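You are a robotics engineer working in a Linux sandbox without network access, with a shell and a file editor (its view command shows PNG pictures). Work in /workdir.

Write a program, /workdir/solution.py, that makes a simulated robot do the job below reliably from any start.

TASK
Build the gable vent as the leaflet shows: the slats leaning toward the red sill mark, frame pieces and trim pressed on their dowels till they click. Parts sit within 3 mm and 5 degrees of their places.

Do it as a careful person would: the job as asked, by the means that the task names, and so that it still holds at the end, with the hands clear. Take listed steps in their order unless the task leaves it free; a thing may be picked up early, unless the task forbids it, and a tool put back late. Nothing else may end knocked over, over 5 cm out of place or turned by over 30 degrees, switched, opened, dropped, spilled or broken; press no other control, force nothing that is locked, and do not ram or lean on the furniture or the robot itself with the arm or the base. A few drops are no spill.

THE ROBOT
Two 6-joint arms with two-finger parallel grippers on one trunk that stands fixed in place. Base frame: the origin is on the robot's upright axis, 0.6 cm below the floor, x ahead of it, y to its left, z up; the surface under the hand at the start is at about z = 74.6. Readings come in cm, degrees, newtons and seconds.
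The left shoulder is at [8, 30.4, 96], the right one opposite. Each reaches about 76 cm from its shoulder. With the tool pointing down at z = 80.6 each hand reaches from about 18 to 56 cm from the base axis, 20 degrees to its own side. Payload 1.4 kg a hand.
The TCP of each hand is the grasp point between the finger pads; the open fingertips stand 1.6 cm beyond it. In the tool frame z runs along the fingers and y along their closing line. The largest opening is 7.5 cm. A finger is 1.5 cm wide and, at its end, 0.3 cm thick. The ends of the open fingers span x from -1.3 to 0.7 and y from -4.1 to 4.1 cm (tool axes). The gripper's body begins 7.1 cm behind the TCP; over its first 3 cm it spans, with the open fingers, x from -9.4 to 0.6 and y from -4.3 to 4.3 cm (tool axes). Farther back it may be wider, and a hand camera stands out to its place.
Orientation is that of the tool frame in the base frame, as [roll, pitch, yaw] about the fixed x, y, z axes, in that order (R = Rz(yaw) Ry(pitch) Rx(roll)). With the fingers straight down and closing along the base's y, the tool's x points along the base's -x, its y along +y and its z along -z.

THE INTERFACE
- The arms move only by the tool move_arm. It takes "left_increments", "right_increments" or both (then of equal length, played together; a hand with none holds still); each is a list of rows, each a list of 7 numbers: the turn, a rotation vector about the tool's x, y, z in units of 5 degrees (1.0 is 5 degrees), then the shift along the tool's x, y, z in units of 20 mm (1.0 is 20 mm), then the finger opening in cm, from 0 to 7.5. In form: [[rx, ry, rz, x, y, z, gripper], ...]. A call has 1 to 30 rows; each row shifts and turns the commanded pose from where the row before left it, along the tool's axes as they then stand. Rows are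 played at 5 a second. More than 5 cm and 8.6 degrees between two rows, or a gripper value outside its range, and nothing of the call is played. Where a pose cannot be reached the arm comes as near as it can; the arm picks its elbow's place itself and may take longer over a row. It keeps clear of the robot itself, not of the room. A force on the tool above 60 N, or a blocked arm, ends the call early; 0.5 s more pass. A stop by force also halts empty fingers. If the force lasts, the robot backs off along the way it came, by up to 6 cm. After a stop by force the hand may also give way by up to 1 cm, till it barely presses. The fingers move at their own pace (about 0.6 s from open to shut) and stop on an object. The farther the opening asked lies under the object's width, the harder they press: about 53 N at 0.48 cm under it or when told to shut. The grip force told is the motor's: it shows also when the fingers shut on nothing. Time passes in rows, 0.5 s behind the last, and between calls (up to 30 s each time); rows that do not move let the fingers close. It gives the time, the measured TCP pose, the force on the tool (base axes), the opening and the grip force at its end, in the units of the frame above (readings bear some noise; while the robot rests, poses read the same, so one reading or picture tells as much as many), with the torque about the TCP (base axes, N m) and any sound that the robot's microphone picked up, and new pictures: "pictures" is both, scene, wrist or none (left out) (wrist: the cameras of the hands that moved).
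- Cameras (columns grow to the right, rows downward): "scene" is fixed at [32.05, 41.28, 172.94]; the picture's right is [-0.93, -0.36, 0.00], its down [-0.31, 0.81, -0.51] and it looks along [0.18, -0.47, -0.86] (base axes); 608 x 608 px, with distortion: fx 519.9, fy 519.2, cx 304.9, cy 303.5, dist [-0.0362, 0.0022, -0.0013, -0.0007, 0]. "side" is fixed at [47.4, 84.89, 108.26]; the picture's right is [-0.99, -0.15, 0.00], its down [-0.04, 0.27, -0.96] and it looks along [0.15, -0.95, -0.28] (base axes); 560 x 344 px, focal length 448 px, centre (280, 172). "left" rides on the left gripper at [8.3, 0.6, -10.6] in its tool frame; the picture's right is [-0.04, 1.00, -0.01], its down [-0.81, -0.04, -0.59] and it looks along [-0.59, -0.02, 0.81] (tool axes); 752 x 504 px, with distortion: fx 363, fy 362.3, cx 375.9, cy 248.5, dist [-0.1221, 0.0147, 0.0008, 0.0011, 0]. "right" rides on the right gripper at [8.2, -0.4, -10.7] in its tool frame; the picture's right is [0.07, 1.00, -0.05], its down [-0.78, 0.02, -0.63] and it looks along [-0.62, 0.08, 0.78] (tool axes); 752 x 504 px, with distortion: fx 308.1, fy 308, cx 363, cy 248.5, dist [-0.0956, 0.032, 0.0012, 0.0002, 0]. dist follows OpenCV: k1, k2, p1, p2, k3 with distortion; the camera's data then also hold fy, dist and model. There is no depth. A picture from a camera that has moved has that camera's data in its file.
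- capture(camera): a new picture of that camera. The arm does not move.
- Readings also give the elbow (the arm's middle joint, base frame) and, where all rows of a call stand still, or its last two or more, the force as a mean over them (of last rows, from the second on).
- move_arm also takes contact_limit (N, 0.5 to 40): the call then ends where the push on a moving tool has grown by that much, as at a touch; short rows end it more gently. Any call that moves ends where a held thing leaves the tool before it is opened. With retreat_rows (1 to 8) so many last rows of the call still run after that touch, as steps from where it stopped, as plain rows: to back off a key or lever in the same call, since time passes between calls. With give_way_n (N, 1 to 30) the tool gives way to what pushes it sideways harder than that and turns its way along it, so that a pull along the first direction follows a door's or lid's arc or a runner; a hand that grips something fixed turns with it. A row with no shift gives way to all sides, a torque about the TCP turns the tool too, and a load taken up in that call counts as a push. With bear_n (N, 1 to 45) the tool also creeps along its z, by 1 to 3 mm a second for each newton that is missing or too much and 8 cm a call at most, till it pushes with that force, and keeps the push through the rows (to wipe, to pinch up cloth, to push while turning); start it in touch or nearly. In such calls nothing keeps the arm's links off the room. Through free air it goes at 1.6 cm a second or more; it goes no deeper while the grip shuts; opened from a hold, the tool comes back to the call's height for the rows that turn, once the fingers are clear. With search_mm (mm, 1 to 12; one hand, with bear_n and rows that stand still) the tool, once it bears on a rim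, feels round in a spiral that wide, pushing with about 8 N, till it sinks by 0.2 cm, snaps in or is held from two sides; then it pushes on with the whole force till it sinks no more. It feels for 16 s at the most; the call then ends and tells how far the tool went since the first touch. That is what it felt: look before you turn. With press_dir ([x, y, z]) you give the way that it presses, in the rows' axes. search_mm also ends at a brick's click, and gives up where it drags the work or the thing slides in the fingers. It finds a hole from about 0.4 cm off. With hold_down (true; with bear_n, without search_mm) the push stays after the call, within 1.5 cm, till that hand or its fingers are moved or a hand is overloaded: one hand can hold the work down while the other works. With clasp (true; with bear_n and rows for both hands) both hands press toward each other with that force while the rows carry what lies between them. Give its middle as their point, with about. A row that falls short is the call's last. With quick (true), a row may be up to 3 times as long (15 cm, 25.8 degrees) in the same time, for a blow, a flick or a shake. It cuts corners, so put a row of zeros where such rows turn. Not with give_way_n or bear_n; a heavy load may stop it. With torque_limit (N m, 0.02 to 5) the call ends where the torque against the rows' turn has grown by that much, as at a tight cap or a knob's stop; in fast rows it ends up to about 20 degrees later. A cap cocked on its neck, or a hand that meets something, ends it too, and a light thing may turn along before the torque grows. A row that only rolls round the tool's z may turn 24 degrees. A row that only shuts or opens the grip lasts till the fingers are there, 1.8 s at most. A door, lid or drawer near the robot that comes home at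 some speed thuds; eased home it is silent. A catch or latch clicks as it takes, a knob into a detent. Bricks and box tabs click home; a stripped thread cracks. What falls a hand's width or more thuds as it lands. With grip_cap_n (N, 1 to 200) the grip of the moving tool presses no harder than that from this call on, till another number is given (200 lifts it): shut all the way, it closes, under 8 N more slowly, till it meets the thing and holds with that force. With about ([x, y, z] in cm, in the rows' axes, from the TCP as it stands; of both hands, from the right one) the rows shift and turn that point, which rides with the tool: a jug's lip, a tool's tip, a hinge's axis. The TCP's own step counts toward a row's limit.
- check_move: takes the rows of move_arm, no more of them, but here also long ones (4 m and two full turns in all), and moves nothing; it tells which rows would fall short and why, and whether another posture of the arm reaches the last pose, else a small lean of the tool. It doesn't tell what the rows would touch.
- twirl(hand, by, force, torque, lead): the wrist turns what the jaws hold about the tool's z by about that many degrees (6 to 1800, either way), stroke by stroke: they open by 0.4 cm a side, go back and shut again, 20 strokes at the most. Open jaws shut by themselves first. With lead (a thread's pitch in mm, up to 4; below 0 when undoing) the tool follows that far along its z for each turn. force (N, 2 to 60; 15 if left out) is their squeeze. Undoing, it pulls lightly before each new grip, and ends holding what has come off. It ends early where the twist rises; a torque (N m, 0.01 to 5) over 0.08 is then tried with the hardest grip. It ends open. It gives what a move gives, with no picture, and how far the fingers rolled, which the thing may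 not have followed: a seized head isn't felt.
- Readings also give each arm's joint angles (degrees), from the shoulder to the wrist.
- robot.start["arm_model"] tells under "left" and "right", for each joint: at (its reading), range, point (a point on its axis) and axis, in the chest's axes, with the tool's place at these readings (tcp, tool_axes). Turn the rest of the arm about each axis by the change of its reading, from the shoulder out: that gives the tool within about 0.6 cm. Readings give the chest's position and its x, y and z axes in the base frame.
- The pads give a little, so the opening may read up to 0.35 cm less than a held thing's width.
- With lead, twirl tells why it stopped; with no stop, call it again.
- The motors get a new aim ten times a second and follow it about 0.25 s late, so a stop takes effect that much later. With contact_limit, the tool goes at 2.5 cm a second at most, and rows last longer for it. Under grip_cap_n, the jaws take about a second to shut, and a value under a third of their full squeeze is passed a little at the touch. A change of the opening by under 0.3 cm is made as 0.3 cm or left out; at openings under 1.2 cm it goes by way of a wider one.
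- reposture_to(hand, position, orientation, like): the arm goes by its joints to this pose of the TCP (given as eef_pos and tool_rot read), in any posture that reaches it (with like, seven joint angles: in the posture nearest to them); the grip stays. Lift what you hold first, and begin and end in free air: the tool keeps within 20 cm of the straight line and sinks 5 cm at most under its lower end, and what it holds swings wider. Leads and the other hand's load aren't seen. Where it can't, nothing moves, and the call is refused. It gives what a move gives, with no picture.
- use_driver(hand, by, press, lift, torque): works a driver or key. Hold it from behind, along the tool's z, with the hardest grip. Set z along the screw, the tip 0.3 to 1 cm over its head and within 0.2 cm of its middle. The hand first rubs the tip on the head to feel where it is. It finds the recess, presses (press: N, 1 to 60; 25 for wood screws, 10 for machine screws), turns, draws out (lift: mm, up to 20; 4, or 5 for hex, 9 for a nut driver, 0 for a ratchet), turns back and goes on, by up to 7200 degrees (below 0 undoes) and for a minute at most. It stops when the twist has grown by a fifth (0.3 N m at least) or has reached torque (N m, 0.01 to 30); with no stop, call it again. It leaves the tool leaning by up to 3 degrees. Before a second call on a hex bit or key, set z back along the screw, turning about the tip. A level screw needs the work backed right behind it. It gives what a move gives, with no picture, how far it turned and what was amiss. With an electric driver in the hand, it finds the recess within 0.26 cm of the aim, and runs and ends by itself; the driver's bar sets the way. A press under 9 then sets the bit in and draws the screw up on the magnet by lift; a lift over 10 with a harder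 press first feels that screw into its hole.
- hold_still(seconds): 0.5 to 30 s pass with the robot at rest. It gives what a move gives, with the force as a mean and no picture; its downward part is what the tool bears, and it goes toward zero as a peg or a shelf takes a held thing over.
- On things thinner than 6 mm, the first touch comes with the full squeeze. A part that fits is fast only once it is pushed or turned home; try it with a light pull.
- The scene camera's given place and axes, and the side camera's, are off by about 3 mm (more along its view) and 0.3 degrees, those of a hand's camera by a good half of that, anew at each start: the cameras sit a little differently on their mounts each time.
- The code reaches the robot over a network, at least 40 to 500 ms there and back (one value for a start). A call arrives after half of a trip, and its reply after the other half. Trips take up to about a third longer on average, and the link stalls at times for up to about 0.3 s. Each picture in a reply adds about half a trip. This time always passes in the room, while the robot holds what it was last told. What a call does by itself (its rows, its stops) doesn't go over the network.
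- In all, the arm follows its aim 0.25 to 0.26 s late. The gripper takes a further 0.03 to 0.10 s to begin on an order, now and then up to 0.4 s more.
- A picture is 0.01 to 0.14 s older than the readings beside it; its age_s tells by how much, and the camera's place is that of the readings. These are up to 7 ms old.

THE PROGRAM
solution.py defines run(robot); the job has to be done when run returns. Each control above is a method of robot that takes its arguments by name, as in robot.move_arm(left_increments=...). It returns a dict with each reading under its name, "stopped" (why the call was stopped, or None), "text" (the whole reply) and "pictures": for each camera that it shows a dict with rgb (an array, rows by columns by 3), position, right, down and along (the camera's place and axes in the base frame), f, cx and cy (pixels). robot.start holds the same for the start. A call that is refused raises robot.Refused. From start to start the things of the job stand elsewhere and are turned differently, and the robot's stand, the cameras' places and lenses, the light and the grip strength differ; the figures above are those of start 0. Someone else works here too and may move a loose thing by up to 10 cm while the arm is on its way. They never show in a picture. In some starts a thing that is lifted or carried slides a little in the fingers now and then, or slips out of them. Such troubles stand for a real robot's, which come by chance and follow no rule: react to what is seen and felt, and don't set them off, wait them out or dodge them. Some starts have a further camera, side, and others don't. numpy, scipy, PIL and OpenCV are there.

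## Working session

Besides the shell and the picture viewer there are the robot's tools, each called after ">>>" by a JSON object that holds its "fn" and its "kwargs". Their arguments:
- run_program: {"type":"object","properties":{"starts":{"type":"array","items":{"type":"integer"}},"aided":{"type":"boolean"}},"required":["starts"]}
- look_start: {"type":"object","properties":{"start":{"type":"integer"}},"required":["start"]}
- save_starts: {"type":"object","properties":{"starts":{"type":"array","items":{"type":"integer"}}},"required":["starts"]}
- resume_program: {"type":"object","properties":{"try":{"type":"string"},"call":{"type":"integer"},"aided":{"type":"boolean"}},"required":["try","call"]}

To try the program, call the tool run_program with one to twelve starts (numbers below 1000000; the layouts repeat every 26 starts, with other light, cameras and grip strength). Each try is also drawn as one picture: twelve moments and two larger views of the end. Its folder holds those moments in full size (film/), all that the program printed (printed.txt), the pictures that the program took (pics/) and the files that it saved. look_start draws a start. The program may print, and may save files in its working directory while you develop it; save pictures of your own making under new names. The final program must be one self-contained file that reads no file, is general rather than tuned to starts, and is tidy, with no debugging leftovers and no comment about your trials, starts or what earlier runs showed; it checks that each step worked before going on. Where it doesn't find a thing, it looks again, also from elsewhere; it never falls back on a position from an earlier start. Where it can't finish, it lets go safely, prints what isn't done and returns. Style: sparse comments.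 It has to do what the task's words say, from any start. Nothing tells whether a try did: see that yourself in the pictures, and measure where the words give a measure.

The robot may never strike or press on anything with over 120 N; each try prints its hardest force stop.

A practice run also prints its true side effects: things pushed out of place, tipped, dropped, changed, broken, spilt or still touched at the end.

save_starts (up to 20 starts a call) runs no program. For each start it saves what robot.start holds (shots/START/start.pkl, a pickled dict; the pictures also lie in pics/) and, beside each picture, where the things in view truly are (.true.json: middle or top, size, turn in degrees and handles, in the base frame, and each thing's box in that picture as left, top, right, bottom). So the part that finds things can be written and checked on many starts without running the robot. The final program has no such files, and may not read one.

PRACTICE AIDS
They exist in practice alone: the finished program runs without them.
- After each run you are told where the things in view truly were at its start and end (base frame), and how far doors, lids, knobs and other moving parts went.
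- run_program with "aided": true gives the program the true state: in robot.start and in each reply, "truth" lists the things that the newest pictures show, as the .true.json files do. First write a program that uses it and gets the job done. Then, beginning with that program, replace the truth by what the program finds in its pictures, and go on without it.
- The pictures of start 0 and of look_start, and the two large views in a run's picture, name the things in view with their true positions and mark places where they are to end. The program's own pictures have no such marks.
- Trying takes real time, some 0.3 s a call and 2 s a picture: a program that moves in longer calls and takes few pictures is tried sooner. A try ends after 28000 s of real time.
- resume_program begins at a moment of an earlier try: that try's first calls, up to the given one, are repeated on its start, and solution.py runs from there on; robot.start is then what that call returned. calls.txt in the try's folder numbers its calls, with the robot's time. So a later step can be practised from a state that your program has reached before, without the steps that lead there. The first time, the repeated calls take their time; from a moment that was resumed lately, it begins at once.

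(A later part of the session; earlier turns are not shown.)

```bash
cd /workdir && ls && wc -l src/*.py
```

```text
__pycache__
ba.pkl
ba.py
build.py
cam.py
ck.py
col.npy
col.py
dev.py
dv.py
ed.py
em.py
em2.py
em3.py
fr.py
kin.py
lay.py
lb
lg
lib.py
mont.py
pics
reg.pkl
reg.py
runs
sg.py
shots
smoke.py
solution.py
src
start0
t1.py
t2.py
t3.py
t4.py
t_a.py
t_b.py
t_data.py
t_f.py
t_fric.py
t_s.py
tr.py
v
   173 src/a_geometry.py
   189 src/b_shapes.py
   234 src/c_vision.py
   235 src/d_arm.py
   176 src/e_world.py
   212 src/f_finding.py
   445 src/g_plan.py
   118 src/h_motion.py
    97 src/i_survey.py
   329 src/j_job.py
  2208 total
```

```bash
cd /workdir && cat src/a_geometry.py src/b_shapes.py
```

```text
"""Builds the gable vent: jambs, rails, slats, long trims, short trims. Units: cm, degrees, newtons."""
import copy
import itertools
import re

import cv2
import numpy as np
from scipy.spatial.transform import Rotation

# ---------------------------------------------------------------- geometry

X, Y, Z = np.eye(3)
SIDE = {"left": 1, "right": -1}
OTHER = {"left": "right", "right": "left"}


def shift(p):
    p = np.asarray(p, float)
    T = np.tile(np.eye(4), p.shape[:-1] + (1, 1))
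    T[..., :3, 3] = p
    return T


def turn(axis, angle):
    a = np.radians(np.asarray(angle, float))
    i, j = {"x": (1, 2), "y": (2, 0), "z": (0, 1)}[axis]
    T = np.tile(np.eye(4), a.shape + (1, 1))
    T[..., i, i] = T[..., j, j] = np.cos(a)
    T[..., j, i] = np.sin(a)
    T[..., i, j] = -np.sin(a)
    return T


def inv(T):
    out = np.array(T)
    out[..., :3, :3] = np.swapaxes(T[..., :3, :3], -1, -2)
    out[..., :3, 3] = -np.einsum("...ji,...j->...i", T[..., :3, :3], T[..., :3, 3])
    return out


def apply(T, points):
    if T.ndim == 2:
        return np.asarray(points, float) @ T[:3, :3].T + T[:3, 3]
    return points @ np.swapaxes(T[..., :3, :3], -1, -2) + T[..., None, :3, 3]


def norm(v):
    return np.linalg.norm(v, axis=-1)


def unit(v):
    return v / (norm(v)[..., None] + 1e-12)


def twist(d, pivot=(0, 0, 0)):
    """Motion by a rotation vector d[:3] about the pivot and a shift d[3:6]."""
    T = np.eye(4)
    T[:3, :3] = Rotation.from_rotvec(d[:3], degrees=True).as_matrix()
    T[:3, 3] = np.asarray(d[3:6]) + pivot - T[:3, :3] @ pivot
    return T


def between(A, B):
    """The twist about A's origin that takes pose A to pose B."""
    w = Rotation.from_matrix(B[..., :3, :3] @ np.swapaxes(A[..., :3, :3], -1, -2)).as_rotvec(degrees=True)
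    return np.concatenate([w, B[..., :3, 3] - A[..., :3, 3]], -1)


def apart(A, B):
    d = between(A, B)
    return norm(d[..., 3:]), norm(d[..., :3])


def line(A, B, cm=2.0, degrees=7.0):
    d = between(A, B)
    n = int(max(1, np.ceil(norm(d[3:]) / cm), np.ceil(norm(d[:3]) / degrees)))
    return np.array([twist(d * k / n, A[:3, 3]) @ A for k in range(1, n + 1)])


def spread(degrees, cm, axes=None):
    """Square root of a twist's covariance, from its deviations along the axes of a pose."""
    S = np.diag(np.r_[np.ones(3) * degrees, np.ones(3) * cm])
    return S if axes is None else np.kron(np.eye(2), axes[:3, :3]) @ S


def carry(pose, pivot):
    """Turns a twist in a pose's own axes into one about the pivot in base axes."""
    R = pose[:3, :3]
    return np.block([[R, 0 * R], [np.radians(np.cross(R.T, pivot - pose[:3, 3]).T), R]])


def grid(*ranges):
    return np.array(list(itertools.product(*ranges)), float)


def heading(v):
    return np.degrees(np.arctan2(v[..., 1], v[..., 0]))


def wrap(angle):
    return (angle + 180) % 360 - 180


def ramp(value, zero, one):
    return np.clip((value - zero) / (one - zero), 0, 1)


# ---------------------------------------------------------------- arm kinematics

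DOWN = turn("y", 180)
UPPER_ARM, FOREARM, WRIST, TOOL = 26.4, (24.5, 0, 6.0), 7.4, (-4.4, 0, -16.63)
JOINT_LOW = np.array([-100, -60, -68, -178, -88, -118.0])
JOINT_HIGH = np.array([100, 118, 85, -2, 88, 118.0])
LINK_WEIGHTS = [((0, 0, 0), 0), ((0, 0, 13), 10), ((12, 0, 5), 10), ((0, 0, -3), 4), ((0, 0, -2), 4), ((0, 0, -7), 7)]


def shoulder(side):
    return np.array([6.0, 30.0 * SIDE[side], 96.0])


def links(side, q):
    """Poses of the six joints and the tool."""
    q = np.asarray(q, float)
    steps = [shoulder(side), (2, 0, 0), (0, 0, UPPER_ARM), FOREARM, (0, 0, -WRIST), (0, 0, 0)]
    T, out = np.eye(4), []
    for k, (step, axis) in enumerate(zip(steps, "zyyyxz")):
        T = T @ shift(step) @ turn(axis, q[..., k])
        out.append(T)
    return out + [T @ shift(TOOL) @ DOWN]


def forward(side, q):
    return links(side, q)[-1]


def inverse(side, T):
    R = (T @ DOWN)[..., :3, :3]
    w = T[..., :3, 3] - R @ np.array(TOOL) - shoulder(side)
    swing = heading(w)
    R = turn("z", -swing)[..., :3, :3] @ R
    pitch = np.arctan2(R[..., 0, 2], R[..., 2, 2])
    lean = -np.arcsin(np.clip(R[..., 1, 2], -1, 1))
    roll = np.arctan2(R[..., 1, 0], R[..., 1, 1])
    out, up = norm(w[..., :2]) - 2 + WRIST * np.sin(pitch), w[..., 2] + WRIST * np.cos(pitch)
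    a, b, d = UPPER_ARM, norm(FOREARM), np.hypot(out, up)
    bend = np.arccos(np.clip((d * d - a * a - b * b) / (2 * a * b), -1, 1)) - np.maximum(d - a - b, 0) / 10
    lift = np.arctan2(out, up) - np.arccos(np.clip((d * d + a * a - b * b) / (2 * a * d), -1, 1))
    elbow = bend - np.arctan2(FOREARM[0], FOREARM[2])
    return np.stack([swing, *np.degrees([lift, elbow, pitch - lift - elbow, lean, roll])], -1)


def slack(q):
    """Degrees left to the nearest joint limit; below zero the pose is out of reach."""
    return np.minimum(q - JOINT_LOW, JOINT_HIGH - q).min(-1)


def screws(side, q, pivot):
    """The twist about the pivot that a degree of each joint makes; a column for each joint."""
    joints = links(side, q)
    axes = np.stack([T[..., :3, k] for T, k in zip(joints, (2, 1, 1, 1, 0, 2))], -2)
    levers = np.stack([pivot - T[..., :3, 3] for T in joints[:6]], -2)
    return np.swapaxes(np.concatenate([axes, np.radians(np.cross(axes, levers))], -1), -1, -2)


def own_load(side, q):
    """The torques (N m) that the arm's weight puts on its joints."""
    joints, weight, moment, torques = links(side, q), 0, 0, []
    for T, k, (centre, newtons) in zip(joints[5::-1], (2, 0, 1, 1, 1, 2), LINK_WEIGHTS[::-1]):
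        weight, moment = weight + newtons, moment + newtons * (T[..., :3, :3] @ centre + T[..., :3, 3])
        torques.append((np.cross(Z, moment - weight * T[..., :3, 3]) * T[..., :3, k]).sum(-1) / 100)
    return np.stack(torques[::-1], -1)


# ---------------------------------------------------------------- the kit, at its nominal size

FRAME, WINDOW, WINDOW_DEPTH = (10.99, 14.0, 0.555), (6.95, 10.61), 0.82
SILL_MARK = (2.335, 12.845, 13.81)
JAMB, RAIL, SLAT = (1.12, 12.625, 2.325), (0.928, 6.854, 2.325), (0.36, 7.36, 2.5)
LONG_TRIM, SHORT_TRIM, BEAD = (1.86, 13.56, 0.725), (1.86, 6.395, 0.725), (0.37, 0.25)
BOARD, SIGN = (12.61, 14.95, 0.374), (4.62, 0.24, 1.95)
JAMB_DOWEL, RAIL_DOWEL, JAMB_INSET = (8.32, 9.37), (4.21, 11.71), 0.288
DOWEL_RADIUS, DOWEL_HEIGHT, DOWEL_CHAMFER, HOLE_RADIUS = 0.35, 1.0, 0.12, 0.384
SLOT_PITCH, SLOT_DEPTH, SLOT_HALF, SLOT_FLARE, LEAN = 4.024, 0.58, 0.503, 0.178, 35.0
KIT = {"frame": 1, "board": 2, "left jamb": 1, "right jamb": 1, "rail": 2, "slat": 5, "long trim": 2, "short trim": 2}
CORNERS = grid((-1, 1), (-1, 1), (-1, 1))


class Shape:
    """The boxes that a thing fills and the edges that it shows. x runs across it, y along it, z up."""

    def __init__(self, material, half, flips=""):
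        self.material, self.half = material, np.array(half, float)
        self.flips = np.array([np.eye(4)] + [turn(axis, 180) for axis in flips])
        self.boxes, self.dowels, self.holes, self.samples = [], [], [], []
        # Which material shows where, in units of half, and what share of it is enough.
        self.patches = [(material, grid((-0.7, 0, 0.7), np.linspace(-0.92, 0.92, 9), (-0.6, 0.6)), 0.85)]

    def edge(self, a, b, face=(0, 0, 0), other_face=(0, 0, 0), weight=1.0):
        a, b = np.array(a, float), np.array(b, float)
        length = norm(b - a)
        n = max(1, int(length / 0.25))
        for t in (np.arange(n) + 0.5) / n:
            self.samples.append([*(a + t * (b - a)), *((b - a) / n), *face, *other_face, weight, min(t, 1 - t) * length])

    def box(self, centre, half, skip=lambda middle: False, coloured=True):
        centre, half = np.array(centre, float), np.array(half, float)
        self.boxes.append([centre, half])
        for k, s, t in itertools.product(range(3), (-1, 1), (-1, 1)):
            along, u, v = np.roll(np.eye(3), -k, 0)
            middle = s * u + t * v
            if not skip(middle):
                ends = (centre + (middle + end * along) * half for end in (-1, 1))
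                self.edge(*ends, -s * u * coloured, -t * v * coloured)

    def hole(self, centre):
        self.holes.append(centre)
        for a in np.radians(np.arange(0, 360, 30)):
            out = np.array([np.cos(a), np.sin(a), 0])
            self.samples.append([*(centre + HOLE_RADIUS * out), *(np.cross(Z, out) * 0.2), *out, 0, 0, 0, 2.5, 0.08])

    def finish(self):
        s = np.array(self.samples)
        self.points, self.steps, self.faces = s[:, :3], s[:, 3:6], s[:, 6:12].reshape(-1, 2, 3)
        self.weights, self.room = s[:, 12], s[:, 13]
        self.boxes = np.array(self.boxes)
        self.dowels, self.holes = (np.reshape(p, (-1, 3)) for p in (self.dowels, self.holes))
        a = np.radians(np.arange(0, 360, 15))
        rings = [(DOWEL_RADIUS, 0), (DOWEL_RADIUS, DOWEL_HEIGHT - 2 * DOWEL_CHAMFER),
                 (DOWEL_RADIUS - DOWEL_CHAMFER, DOWEL_HEIGHT)]
        self.dowel_rings = np.array([np.c_[r * np.cos(a), r * np.sin(a), 0 * a + z] for r, z in rings])
        pin = np.array([DOWEL_RADIUS, DOWEL_RADIUS, DOWEL_HEIGHT / 2])
        self.solids = np.array([*self.boxes, *([p + pin * Z, pin] for p in self.dowels)])
        skin = grid(*(np.linspace(-1, 1, int(h / 0.7) + 2) for h in self.half))
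        self.hull = np.vstack([skin[(abs(skin) == 1).sum(1) > 1] * self.half, self.dowels + DOWEL_HEIGHT * Z])
        return self

    def scaled(self, size):
        shape = copy.copy(self)
        for name in ("half", "points", "steps", "room", "boxes", "dowels", "holes", "dowel_rings", "solids", "hull"):
            setattr(shape, name, getattr(self, name) * size)
        return shape


def frame_shape():
    (w, l, t), (ww, wl), (mark, inner, outer) = FRAME, WINDOW, SILL_MARK
    s = Shape("pine", FRAME)
    s.box((0, 0, 0), FRAME)
    s.boxes = [[(0, 0, -WINDOW_DEPTH / 2), (ww, wl, t - WINDOW_DEPTH / 2)]]
    for k in (-1, 1):
        s.boxes += [[(k * (w + ww) / 2, 0, 0), ((w - ww) / 2, l, t)], [(0, k * (l + wl) / 2, 0), (ww, (l - wl) / 2, t)]]
        for a, b, out in (((k * ww, -wl), (k * ww, wl), k * X), ((-ww, k * wl), (ww, k * wl), k * Y)):
            s.edge((*a, t), (*b, t), out)
            s.edge((*a, t - WINDOW_DEPTH), (*b, t - WINDOW_DEPTH), weight=0.3)
        s.dowels += [(k * x, j * y, t) for x, y in (JAMB_DOWEL, RAIL_DOWEL) for j in (-1, 1)]
        s.edge((k * mark, -inner, t), (k * mark, -outer, t), k * X, weight=2)
    s.edge((-mark, -inner, t), (mark, -inner, t), Y, weight=2)
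    s.patches = [("screen", grid(np.linspace(-0.8, 0.8, 4) * ww, np.linspace(-0.85, 0.85, 6) * wl, [0]) / FRAME, 0.7),
                 ("red", grid(np.linspace(-0.9, 0.9, 12) * mark, [-(inner + outer) / 2], [t]) / FRAME, 0.4)]
    return s.finish()


def jamb_shape(inward):
    t, l, h = JAMB
    s = Shape("pine", JAMB)
    s.box((0, 0, 0), JAMB, skip=lambda m: m[0] == inward and m[2] != 0)
    x, floor, slope, back = inward * t, inward * (t - SLOT_DEPTH), np.tan(np.radians(LEAN)), -inward * X
    top, bottom = [-l], [-l]
    for y in SLOT_PITCH * np.arange(-2, 3):
        for k in (-1, 1):
            wall = y + k * SLOT_HALF
            top.append(wall - h * slope + k * SLOT_FLARE)
            bottom.append(wall + h * slope)
            s.edge((x, bottom[-1], -h), (x, wall - (h - 0.8) * slope, h - 0.8), k * Y)
            s.edge((x, top[-1], h), (floor, top[-1], h), k * Y)
        s.edge((floor, top[-2], h), (floor, top[-1], h), back)
    for ends, z in ((top + [l], h), (bottom + [l], -h)):
        for a, b in zip(ends[::2], ends[1::2]):
            s.edge((x, a, z), (x, b, z), back, -np.sign(z) * Z)
    for k in (-1, 1):
        s.dowels.append((-inward * JAMB_INSET, k * JAMB_DOWEL[1], h))
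        s.hole((-inward * JAMB_INSET, k * JAMB_DOWEL[1], -h))
    return s.finish()


def rail_shape():
    s = Shape("pine", RAIL, "z")
    s.box((0, 0, 0), RAIL)
    for k in (-1, 1):
        s.dowels.append((0, k * RAIL_DOWEL[0], RAIL[2]))
        s.hole((0, k * RAIL_DOWEL[0], -RAIL[2]))
    return s.finish()


def slat_shape():
    s = Shape("cedar", SLAT, "zxy")
    s.box((0, 0, 0), SLAT)
    return s.finish()


def trim_shape(half, hole):
    (w, l, h), inner, bead = half, half[0] - BEAD[0], BEAD[1]
    s = Shape("white", half, "z")
    s.box((0, 0, -bead / 2), (w, l, h - bead / 2), skip=lambda m: m[2] == 1)
    for k in (-1, 1):
        s.boxes.append([(k * (w + inner) / 2, 0, h - bead / 2), ((w - inner) / 2, l, bead / 2)])
        s.edge((k * w, -l, h), (k * w, l, h), -k * X, -Z)
        s.edge((-inner, k * l, h - bead), (inner, k * l, h - bead), -k * Y, -Z)
    for z, k in itertools.product((-h, h - bead), (-1, 1)):
        s.hole((0, k * hole, z))
    return s.finish()


def board_shape():
    s = Shape("green", BOARD)
    s.box((0, 0, 0), BOARD)
    s.box((0, BOARD[1] - SIGN[1], BOARD[2] + SIGN[2]), SIGN, coloured=False)
    s.patches = [("green", grid(*[np.linspace(-0.93, 0.93, 9)] * 2, [1]), 0.3)]
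    return s.finish()


SHAPES = {"frame": frame_shape(), "board": board_shape(), "left jamb": jamb_shape(1), "right jamb": jamb_shape(-1),
          "rail": rail_shape(), "slat": slat_shape(), "long trim": trim_shape(LONG_TRIM, JAMB_DOWEL[1]),
          "short trim": trim_shape(SHORT_TRIM, RAIL_DOWEL[0])}


class Seat:
    """A part's place on the frame, whose sill is at -y."""

    def __init__(self, name, kind, place, attitude=np.eye(4)):
        self.name, self.kind, self.place, self.attitude, self.part = name, kind, np.array(place), attitude, None

    def local(self, size):
        return shift(self.place * size) @ self.attitude


def leaflet():
    low, high = FRAME[2] + JAMB[2], FRAME[2] + 2 * JAMB[2] + LONG_TRIM[2]
    across, sides, ends = turn("z", 90), (("left", -1), ("right", 1)), (("head", 1), ("sill", -1))
    return [[Seat(f"{n} jamb", f"{n} jamb", (k * (JAMB_DOWEL[0] - JAMB_INSET), 0, low)) for n, k in sides],
            [Seat(f"{n} rail", "rail", (0, k * RAIL_DOWEL[1], low), across) for n, k in ends],
            [Seat(f"slat {k + 3}", "slat", (0, k * SLOT_PITCH, low), turn("x", LEAN) @ across) for k in range(2, -3, -1)],
            [Seat(f"{n} trim", "long trim", (k * JAMB_DOWEL[0], 0, high)) for n, k in sides],
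            [Seat(f"{n} trim", "short trim", (0, k * RAIL_DOWEL[1], high), across) for n, k in ends]]


class Thing:
    def __init__(self, kind, shape, pose):
        self.kind, self.shape, self.pose = kind, shape, pose

    @property
    def middle(self):
        return self.pose[:3, 3]

    def at(self, pose):
        return Thing(self.kind, self.shape, pose)


def box_distance(points, solids):
    out = abs(points[..., None, :] - solids[:, 0]) - solids[:, 1]
    return (norm(np.maximum(out, 0)) + np.minimum(out.max(-1), 0)).min(-1)
```

```bash
cd /workdir && cat src/j_job.py
```

```text
# ---------------------------------------------------------------- the job

CLICK = re.compile("snap|click")
# One corner goes in first and is laid against its wall, then the other end comes down: depth, tilt, shift along the part.
THREADING = [(0.1, 4, -0.25), (0.4, 4, -0.25), (0.4, 4, 0), (0.4, 4, 0.2), (0.4, 3, 0.22), (0.45, 2, 0.22), (0.5, 1, 0.22),
             (0.55, 0, 0.18)]


class Fitting:
    """A part's way into its seat: at the height `walls` it gets between its neighbours, at `pins` onto its dowels."""

    def __init__(self, world, seat, part, flip):
        self.world, self.seat, self.part, self.flip = world, seat, part, flip
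        lean = np.radians(LEAN)
        walls = {"slat": JAMB[2] / np.cos(lean) + SLAT[2] + SLAT[0] * np.tan(lean), "rail": 2 * JAMB[2],
                 "short trim": 2 * LONG_TRIM[2]}
        self.walls, self.pins = world.size * walls.get(part.kind, 0), world.size * DOWEL_HEIGHT * (part.kind != "slat")
        self.top, self.feet = max(self.walls, self.pins), np.array([(0, -0.8, -1), (0, 0.8, -1)]) * part.shape.half
        self.up = self.pose(0)[:3, 2]

    def pose(self, height, tilt=0.0, along=0.0):
        """A tilt raises the end at -y if it is positive, the other one if not."""
        corner = np.array([0, np.sign(tilt), -1]) * self.part.shape.half
        return self.world.seat_pose(self.seat) @ twist(np.array([-tilt, 0, 0, 0, along, height]), corner) @ self.flip

    def tool(self, *place):
        return self.pose(*place) @ inv(self.part.local)

    @property
    def ends(self):
        return apply(self.part.local, self.feet)

    def offsets(self):
        return apply(inv(self.pose(0)) @ self.part.pose, self.feet) - self.feet

    def heights(self):
        return self.offsets()[:, 2]

    def entered(self):
        return (abs(self.offsets()) < (0.45, 0.45, 0.85 * self.pins or 3)).all()


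class Job(Surveyor):
    def __init__(self, robot):
        super().__init__(robot)
        self.steps = leaflet()
        self.seats = list(itertools.chain(*self.steps))

    def build(self):
        self.persist(self.bring_frame)
        for seat in self.seats:
            self.persist(self.fill, seat)
        self.park()

    def persist(self, step, *args):
        mishap = None
        for attempt in range(9):
            try:
                for arm in self.arms.values():
                    if arm.held and attempt % 2 == 0:
                        self.set_down(arm)
                if mishap or self.world.edge is None:
                    self.survey(mishap and mishap.place)
                return step(*args)
            except Mishap as error:
                print(mishap := error)
        raise mishap

    def fill(self, seat):
        fitting = self.occupant(seat)
        if not fitting:
            arm = next((arm for arm in self.arms.values() if arm.held), None) or self.fetch(seat)
            fitting = self.mount(self.get_ready(arm, seat), seat)
        self.secure(fitting)
        seat.part = fitting.part

    def occupant(self, seat):
        for part in self.world.known():
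            if part.kind == seat.kind and not isinstance(part.parent, Arm):
                for fitting in (Fitting(self.world, seat, part, flip) for flip in part.shape.flips[:2]):
                    if fitting.entered():
                        return fitting
        return None

    def close_on(self, part, grasp):
        """Takes hold of a part that lies free or is held out by the other hand."""
        world, arm, giver = self.world, grasp.arm, part.parent if isinstance(part.parent, Arm) else None

        def tool(back):
            return part.pose @ grasp.tool @ shift(-back * Z)

        if not giver:
            self.park(world.other(arm))
        arm.opening, planned = grasp.opening, part.middle
        self.travel(arm, arm.solve(tool(grasp.depth + 3.5)))
        part.doubt(0.4, 0.08)
        views = self.confirm(part, arm.side, *[giver.side] if giver else [])
        neighbours = [b for b in world.known(part, *world.boards) if norm(b.middle - planned) < 20 and not self.surveyed]
        if not giver and (norm(part.middle - planned) > 1 or any(gone([b], views) for b in neighbours)):
            raise Mishap(f"things have moved near the {part.kind}", planned)
        try:
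            self.glide(arm, tool(grasp.depth + 0.7))
            self.settle(arm, tool(grasp.depth + 0.7), 0.13, loose=arm.pose[:3, 2], tries=3)
            self.glide(arm, tool(0), 0.7)
            if self.settle(arm, tool(0), 0.15, tries=2) > 0.6:
                raise Mishap(f"the fingers didn't get round the {part.kind}", planned)
            pose = part.pose
            self.grip(arm, 0)
            if not -0.5 < arm.width - grasp.width < 1.5:
                raise Mishap(f"missed the {part.kind}", planned)
        except Mishap:
            self.grip(arm, grasp.opening)
            self.withdraw(arm, -arm.pose[:3, 2], grasp.depth + 3.5)
            raise
        skew = apart(grasp.tool, grasp.squared)[1]
        offset = (inv(arm.pose) @ pose @ grasp.tool)[:3, 3] * (1, 0, 1)
        part.put(arm.pose @ shift(offset) @ inv(grasp.squared), np.array((0.7, 2, 0.7)) + skew / 4,
                 np.array((0.15, 0.1, 0.15)) + skew / 60, arm, arm.pose)
        arm.held, arm.clasp, self.surveyed = part, min(arm.width, grasp.width), False
        if giver:
            self.let_go(giver, 2.5)
            self.withdraw(giver, -giver.pose[:3, 2], 6)

    def let_go(self, arm, wider):
        arm.held = None
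        self.grip(arm, arm.width + wider)

    def withdraw(self, arm, direction, distance):
        """Moves straight out, then bends toward the shoulder as far as the reach demands."""
        home = unit((shoulder(arm.side) - arm.pose[:3, 3]) * (1, 1, 0))
        share = np.linspace(0, 1, int(distance / 1.2) + 3)[1:, None]
        paths = [arm.solve(shift(part * distance * (share * direction + share ** 2 * bend * home)) @ arm.pose)
                 for part in (1, 0.6, 0.3) for bend in (0, 0.2, 0.5, 1)]
        self.follow(arm, next((p for p in paths if slack(p).min() > min(0, slack(arm.q) - 1)), paths[-1]))

    def set_down(self, arm):
        part, tool = arm.held, self.planner.resting_place(arm)
        self.travel(arm, arm.solve(shift(8 * Z) @ tool))
        self.glide(arm, shift(-0.6 * Z) @ tool, 0.7)
        part.forget()
        self.let_go(arm, 1.5)
        self.withdraw(arm, unit(Z - arm.pose[:3, 2]), 8)

    def bring_frame(self):
        frame = self.world.frame
        for _ in range(5):
            grasp, way = self.planner.frame_move(self.steps)
            if grasp is None:
                return
            arm = grasp.arm
            self.close_on(frame, grasp)
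            goal = shift((self.world.table + frame.shape.half[2] - way[-1, 2, 3]) * Z) @ way[-1]
            stops = [frame.pose, *way, goal]
            try:
                self.follow(arm, arm.solve(np.vstack([line(a, b, 1.2, 4) for a, b in zip(stops, stops[1:])]) @ inv(frame.local)))
            finally:
                frame.put(goal, (0.02, 0.02, 3), (0.7, 0.7, 0.02))
                self.let_go(arm, grasp.opening - arm.width)
                self.withdraw(arm, unit(Z - arm.pose[:3, 2]), 9)
            self.confirm(frame, arm.side, "scene")

    def fetch(self, seat):
        seated = [other.part for other in self.seats]
        parts = [part for part in self.world.known(*seated) if part.kind == seat.kind]
        options = [(grasp, part) for part in parts if (grasp := self.planner.first_grasp(part, seat)) and grasp.cost < NO]
        if not options:
            raise Mishap(f"no grasp on a {seat.kind}", parts[0].middle if parts else None)
        grasp, part = min(options, key=lambda o: o[0].cost)
        self.close_on(part, grasp)
        self.withdraw(grasp.arm, Z, 7)
        return grasp.arm

    def get_ready(self, arm, seat):
        """Passes the part from hand to hand till one holds it so that it can be seated."""
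        part = arm.held
        for limit in (14, 20, 30, NO):
            part.doubt((0.5, 3, 0.5), (0.25, 0.05, 0.25), arm.pose)
            self.confirm(part, arm.side, "scene")
            cost = self.planner.seating(arm, seat)[0]
            if cost < limit:
                return arm
            _, pose, grasp = self.planner.handover(arm, part, seat, inv(part.local)[None], arm.width, np.zeros(1))
            if grasp.cost >= NO > cost:
                return arm
            if grasp.cost >= NO or limit == NO:
                raise Mishap(f"no way to hand the {part.kind} over", part.middle)
            self.travel(arm, arm.solve(pose @ inv(part.local)))
            part.doubt((0.5, 3, 0.5), (0.2, 0.05, 0.2), arm.pose)
            self.confirm(part, arm.side, "scene")
            if norm(apply(part.pose, part.shape.hull) - apply(pose, part.shape.hull)).max() < 2:
                self.close_on(part, grasp)
                self.park(arm)
                arm = grasp.arm

    def mount(self, arm, seat):
        """Sets the held part onto its dowels or into its slots, and lets go."""
        world, part, helper = self.world, arm.held, self.world.other(arm)
        _, flip, release = self.planner.seating(arm, seat)
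        fitting, self.sounds = Fitting(world, seat, part, flip), ""
        self.park(helper)
        self.travel(arm, arm.solve(fitting.tool(fitting.top + 2.5)))
        spots = grid((-1, 1), (-1, -0.5, 0.5, 1), (-1, 1))
        sides = unit(spots * (1, 0.2, 0) @ fitting.pose(0)[:3, :3].T + 0.8 * Z)
        postures = [arm.solve(fitting.tool(height)) for height in (fitting.top, -1)]
        self.watch(helper, apply(fitting.pose(fitting.top), spots * part.shape.half), sides, 8, postures=postures)
        try:
            self.insert(arm, fitting, release + 0.2)
        except Mishap:
            self.withdraw(arm, fitting.up, fitting.top + 3)
            raise
        part.put(fitting.pose(0.2 if fitting.pins else 0), (1, 0.3, 0.1), (0.03, 0.05, 0.3 + release), world.frame)
        self.let_go(arm, 0.8)
        part.fixed = bool(fitting.pins and CLICK.search(self.sounds))
        self.withdraw(arm, fitting.up, 7)
        self.check(part, 0.5)
        return fitting

    def check(self, part, doubt):
        """Looks with both hands at a part and at the frame, either of which may have been shifted."""
        frame = self.world.frame
        if isinstance(part.parent, Arm):
            part.doubt(doubt * np.array((0.5, 4, 0.5)), doubt * np.array((0.35, 0.04, 0.35)), part.parent.pose)
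        frame.doubt((0, 0, 0.5 * doubt), (0.2 * doubt, 0.2 * doubt, 0))
        if gone(self.world.stack(frame), self.confirm(part, *self.arms)):
            raise Mishap("the frame has moved", frame.middle)

    def insert(self, arm, fitting, last):
        self.check(fitting.part, 1.3)
        first = max((1, -1), key=lambda end: slack(arm.solve(fitting.tool(fitting.top + 1, 4 * end))))
        for attempt in range(12):
            height = fitting.heights().max()
            if height < last + (0.4 if fitting.pins else 0.9):
                return
            if self.planner.seating(arm, fitting.seat)[0] > NO + 15:
                break
            outside, end = 0 < fitting.walls < height + 0.25, first * (-1) ** (attempt // 2)
            if outside or fitting.pins:
                height, lean = (fitting.walls, (4 * end, -0.25 * end)) if outside else (fitting.pins, ())
                if attempt == 0 or outside:
                    self.glide(arm, fitting.tool(height + 0.8, *lean), 0.6)
                    self.settle(arm, fitting.tool(height + 0.45, *lean), 0.12, fitting.ends, fitting.up, 3)
                    self.check(fitting.part, 0.25)
                stray = shift(RANDOM.normal(0, 0.012 * attempt, 3) * (1, 1, 0))
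                self.settle(arm, stray @ fitting.tool(height + 0.2, *lean), 0.07 + 0.03 * outside, fitting.ends, fitting.up, 10)
            if outside:
                self.push(arm, [fitting.tool(height - depth, tilt * end, along * end) for depth, tilt, along in THREADING],
                          np.zeros((len(THREADING), 3)), Z)
                height -= THREADING[-1][0]
            goal = fitting.pins + 0.6 if 0 < fitting.pins < height - 1 else last
            self.slide(arm, fitting, height, goal, (3.5 if goal == last and fitting.pins else 1.5) + attempt / 2)
            self.check(fitting.part, 1)
        raise Mishap(f"the {fitting.seat.name} doesn't go in", self.world.frame.middle)

    def slide(self, arm, fitting, start, end, newtons):
        """Pushes a part in along its way, and eases off where it has got to."""
        share = np.linspace(0, 1, 7 + int(start - end))[1:]
        self.push(arm, [fitting.tool(start + (end - start) * s ** 1.3) for s in share],
                  -np.outer(newtons * share ** 2.5, fitting.up), fitting.ends.mean(0))
        height = np.clip(fitting.heights().mean() + 0.1, end, fitting.top)
        self.push(arm, [fitting.tool(height)] * 2, -np.outer((newtons / 2, 0.3), fitting.up), fitting.ends.mean(0))

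    def secure(self, fitting):
        """Presses a part home: till it clicks or, a slat, till it is seen to be down."""
        part = fitting.part
        (centre, half), holes = part.shape.boxes[0], part.shape.holes
        span = holes[0] if fitting.pins else 0.6 * half * Y
        for share, most in ((0, 52), (1, 36), (-1, 36), (0, 60)):
            if part.fixed or not fitting.pins and fitting.heights().max() < 0.2:
                break
            place = span * (1, share, 0) + (centre + half) * Z
            part.fixed = self.press(fitting, place, range(12, most + 1, 8) if fitting.pins else (3, most / 6))
            part.doubt((1, 0.2, 0), (0, 0, 0.2))
            self.check(part, 0.5)
        if not part.fixed and fitting.heights().max() > (0.1 if fitting.pins else 0.3):
            raise Mishap(f"the {fitting.seat.name} isn't home", part.middle)
        if fitting.pins:
            part.put(fitting.pose(0), 0.15, 0.03, self.world.frame)
        else:
            part.put(part.pose, (0.3, 1.5, 0.3), 0.06, self.world.frame)
        part.fixed = True

    def press(self, fitting, place, forces):
        """Bears on a place of a part with the shut fingers, harder and harder; tells whether it clicked."""
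        part = fitting.part
        cost, arm, tool = self.planner.pressing(apply(part.pose, place), forces[-1] * 0.7)
        if cost >= NO:
            raise Mishap(f"no way to press the {part.kind}", part.middle)
        grip, point = inv(part.pose) @ tool, apply(inv(tool) @ part.pose, place)
        self.park(self.world.other(arm))
        arm.opening = 0
        self.travel(arm, arm.solve(shift(4 * Z) @ tool))
        self.confirm(part, arm.side)
        if not fitting.entered():
            raise Mishap(f"the {fitting.seat.name} has left its place", part.middle)
        tool, self.sounds, newtons = part.pose @ grip, "", 0
        try:
            self.glide(arm, shift(0.7 * Z) @ tool)
            self.settle(arm, shift(0.3 * Z) @ tool, 0.12, loose=Z, tries=3)
            for force in forces:
                self.push(arm, [tool] * 3, -np.outer(np.linspace(newtons, force, 3), Z), point)
                newtons = force
                if CLICK.search(self.sounds):
                    break
            self.push(arm, [tool] * 7, -np.outer(np.linspace(newtons, 0, 7), Z), point)
        except Mishap as mishap:
            print(mishap)
        self.withdraw(arm, Z, 7)
        return bool(CLICK.search(self.sounds))

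    def give_up(self):
        for step, arm in itertools.product((self.set_down, self.park), self.arms.values()):
            try:
                if arm.held or step == self.park:
                    step(arm)
            except (Mishap, self.robot.Refused) as error:
                print(error)


def run(robot):
    job = Job(robot)
    try:
        job.build()
    except (Mishap, robot.Refused) as error:
        print("Stopping:", error)
        job.give_up()
    missing = [seat.name for seat in job.seats if not seat.part]
    print("Not done: " + ", ".join(missing) if missing else "The vent is built.")
```

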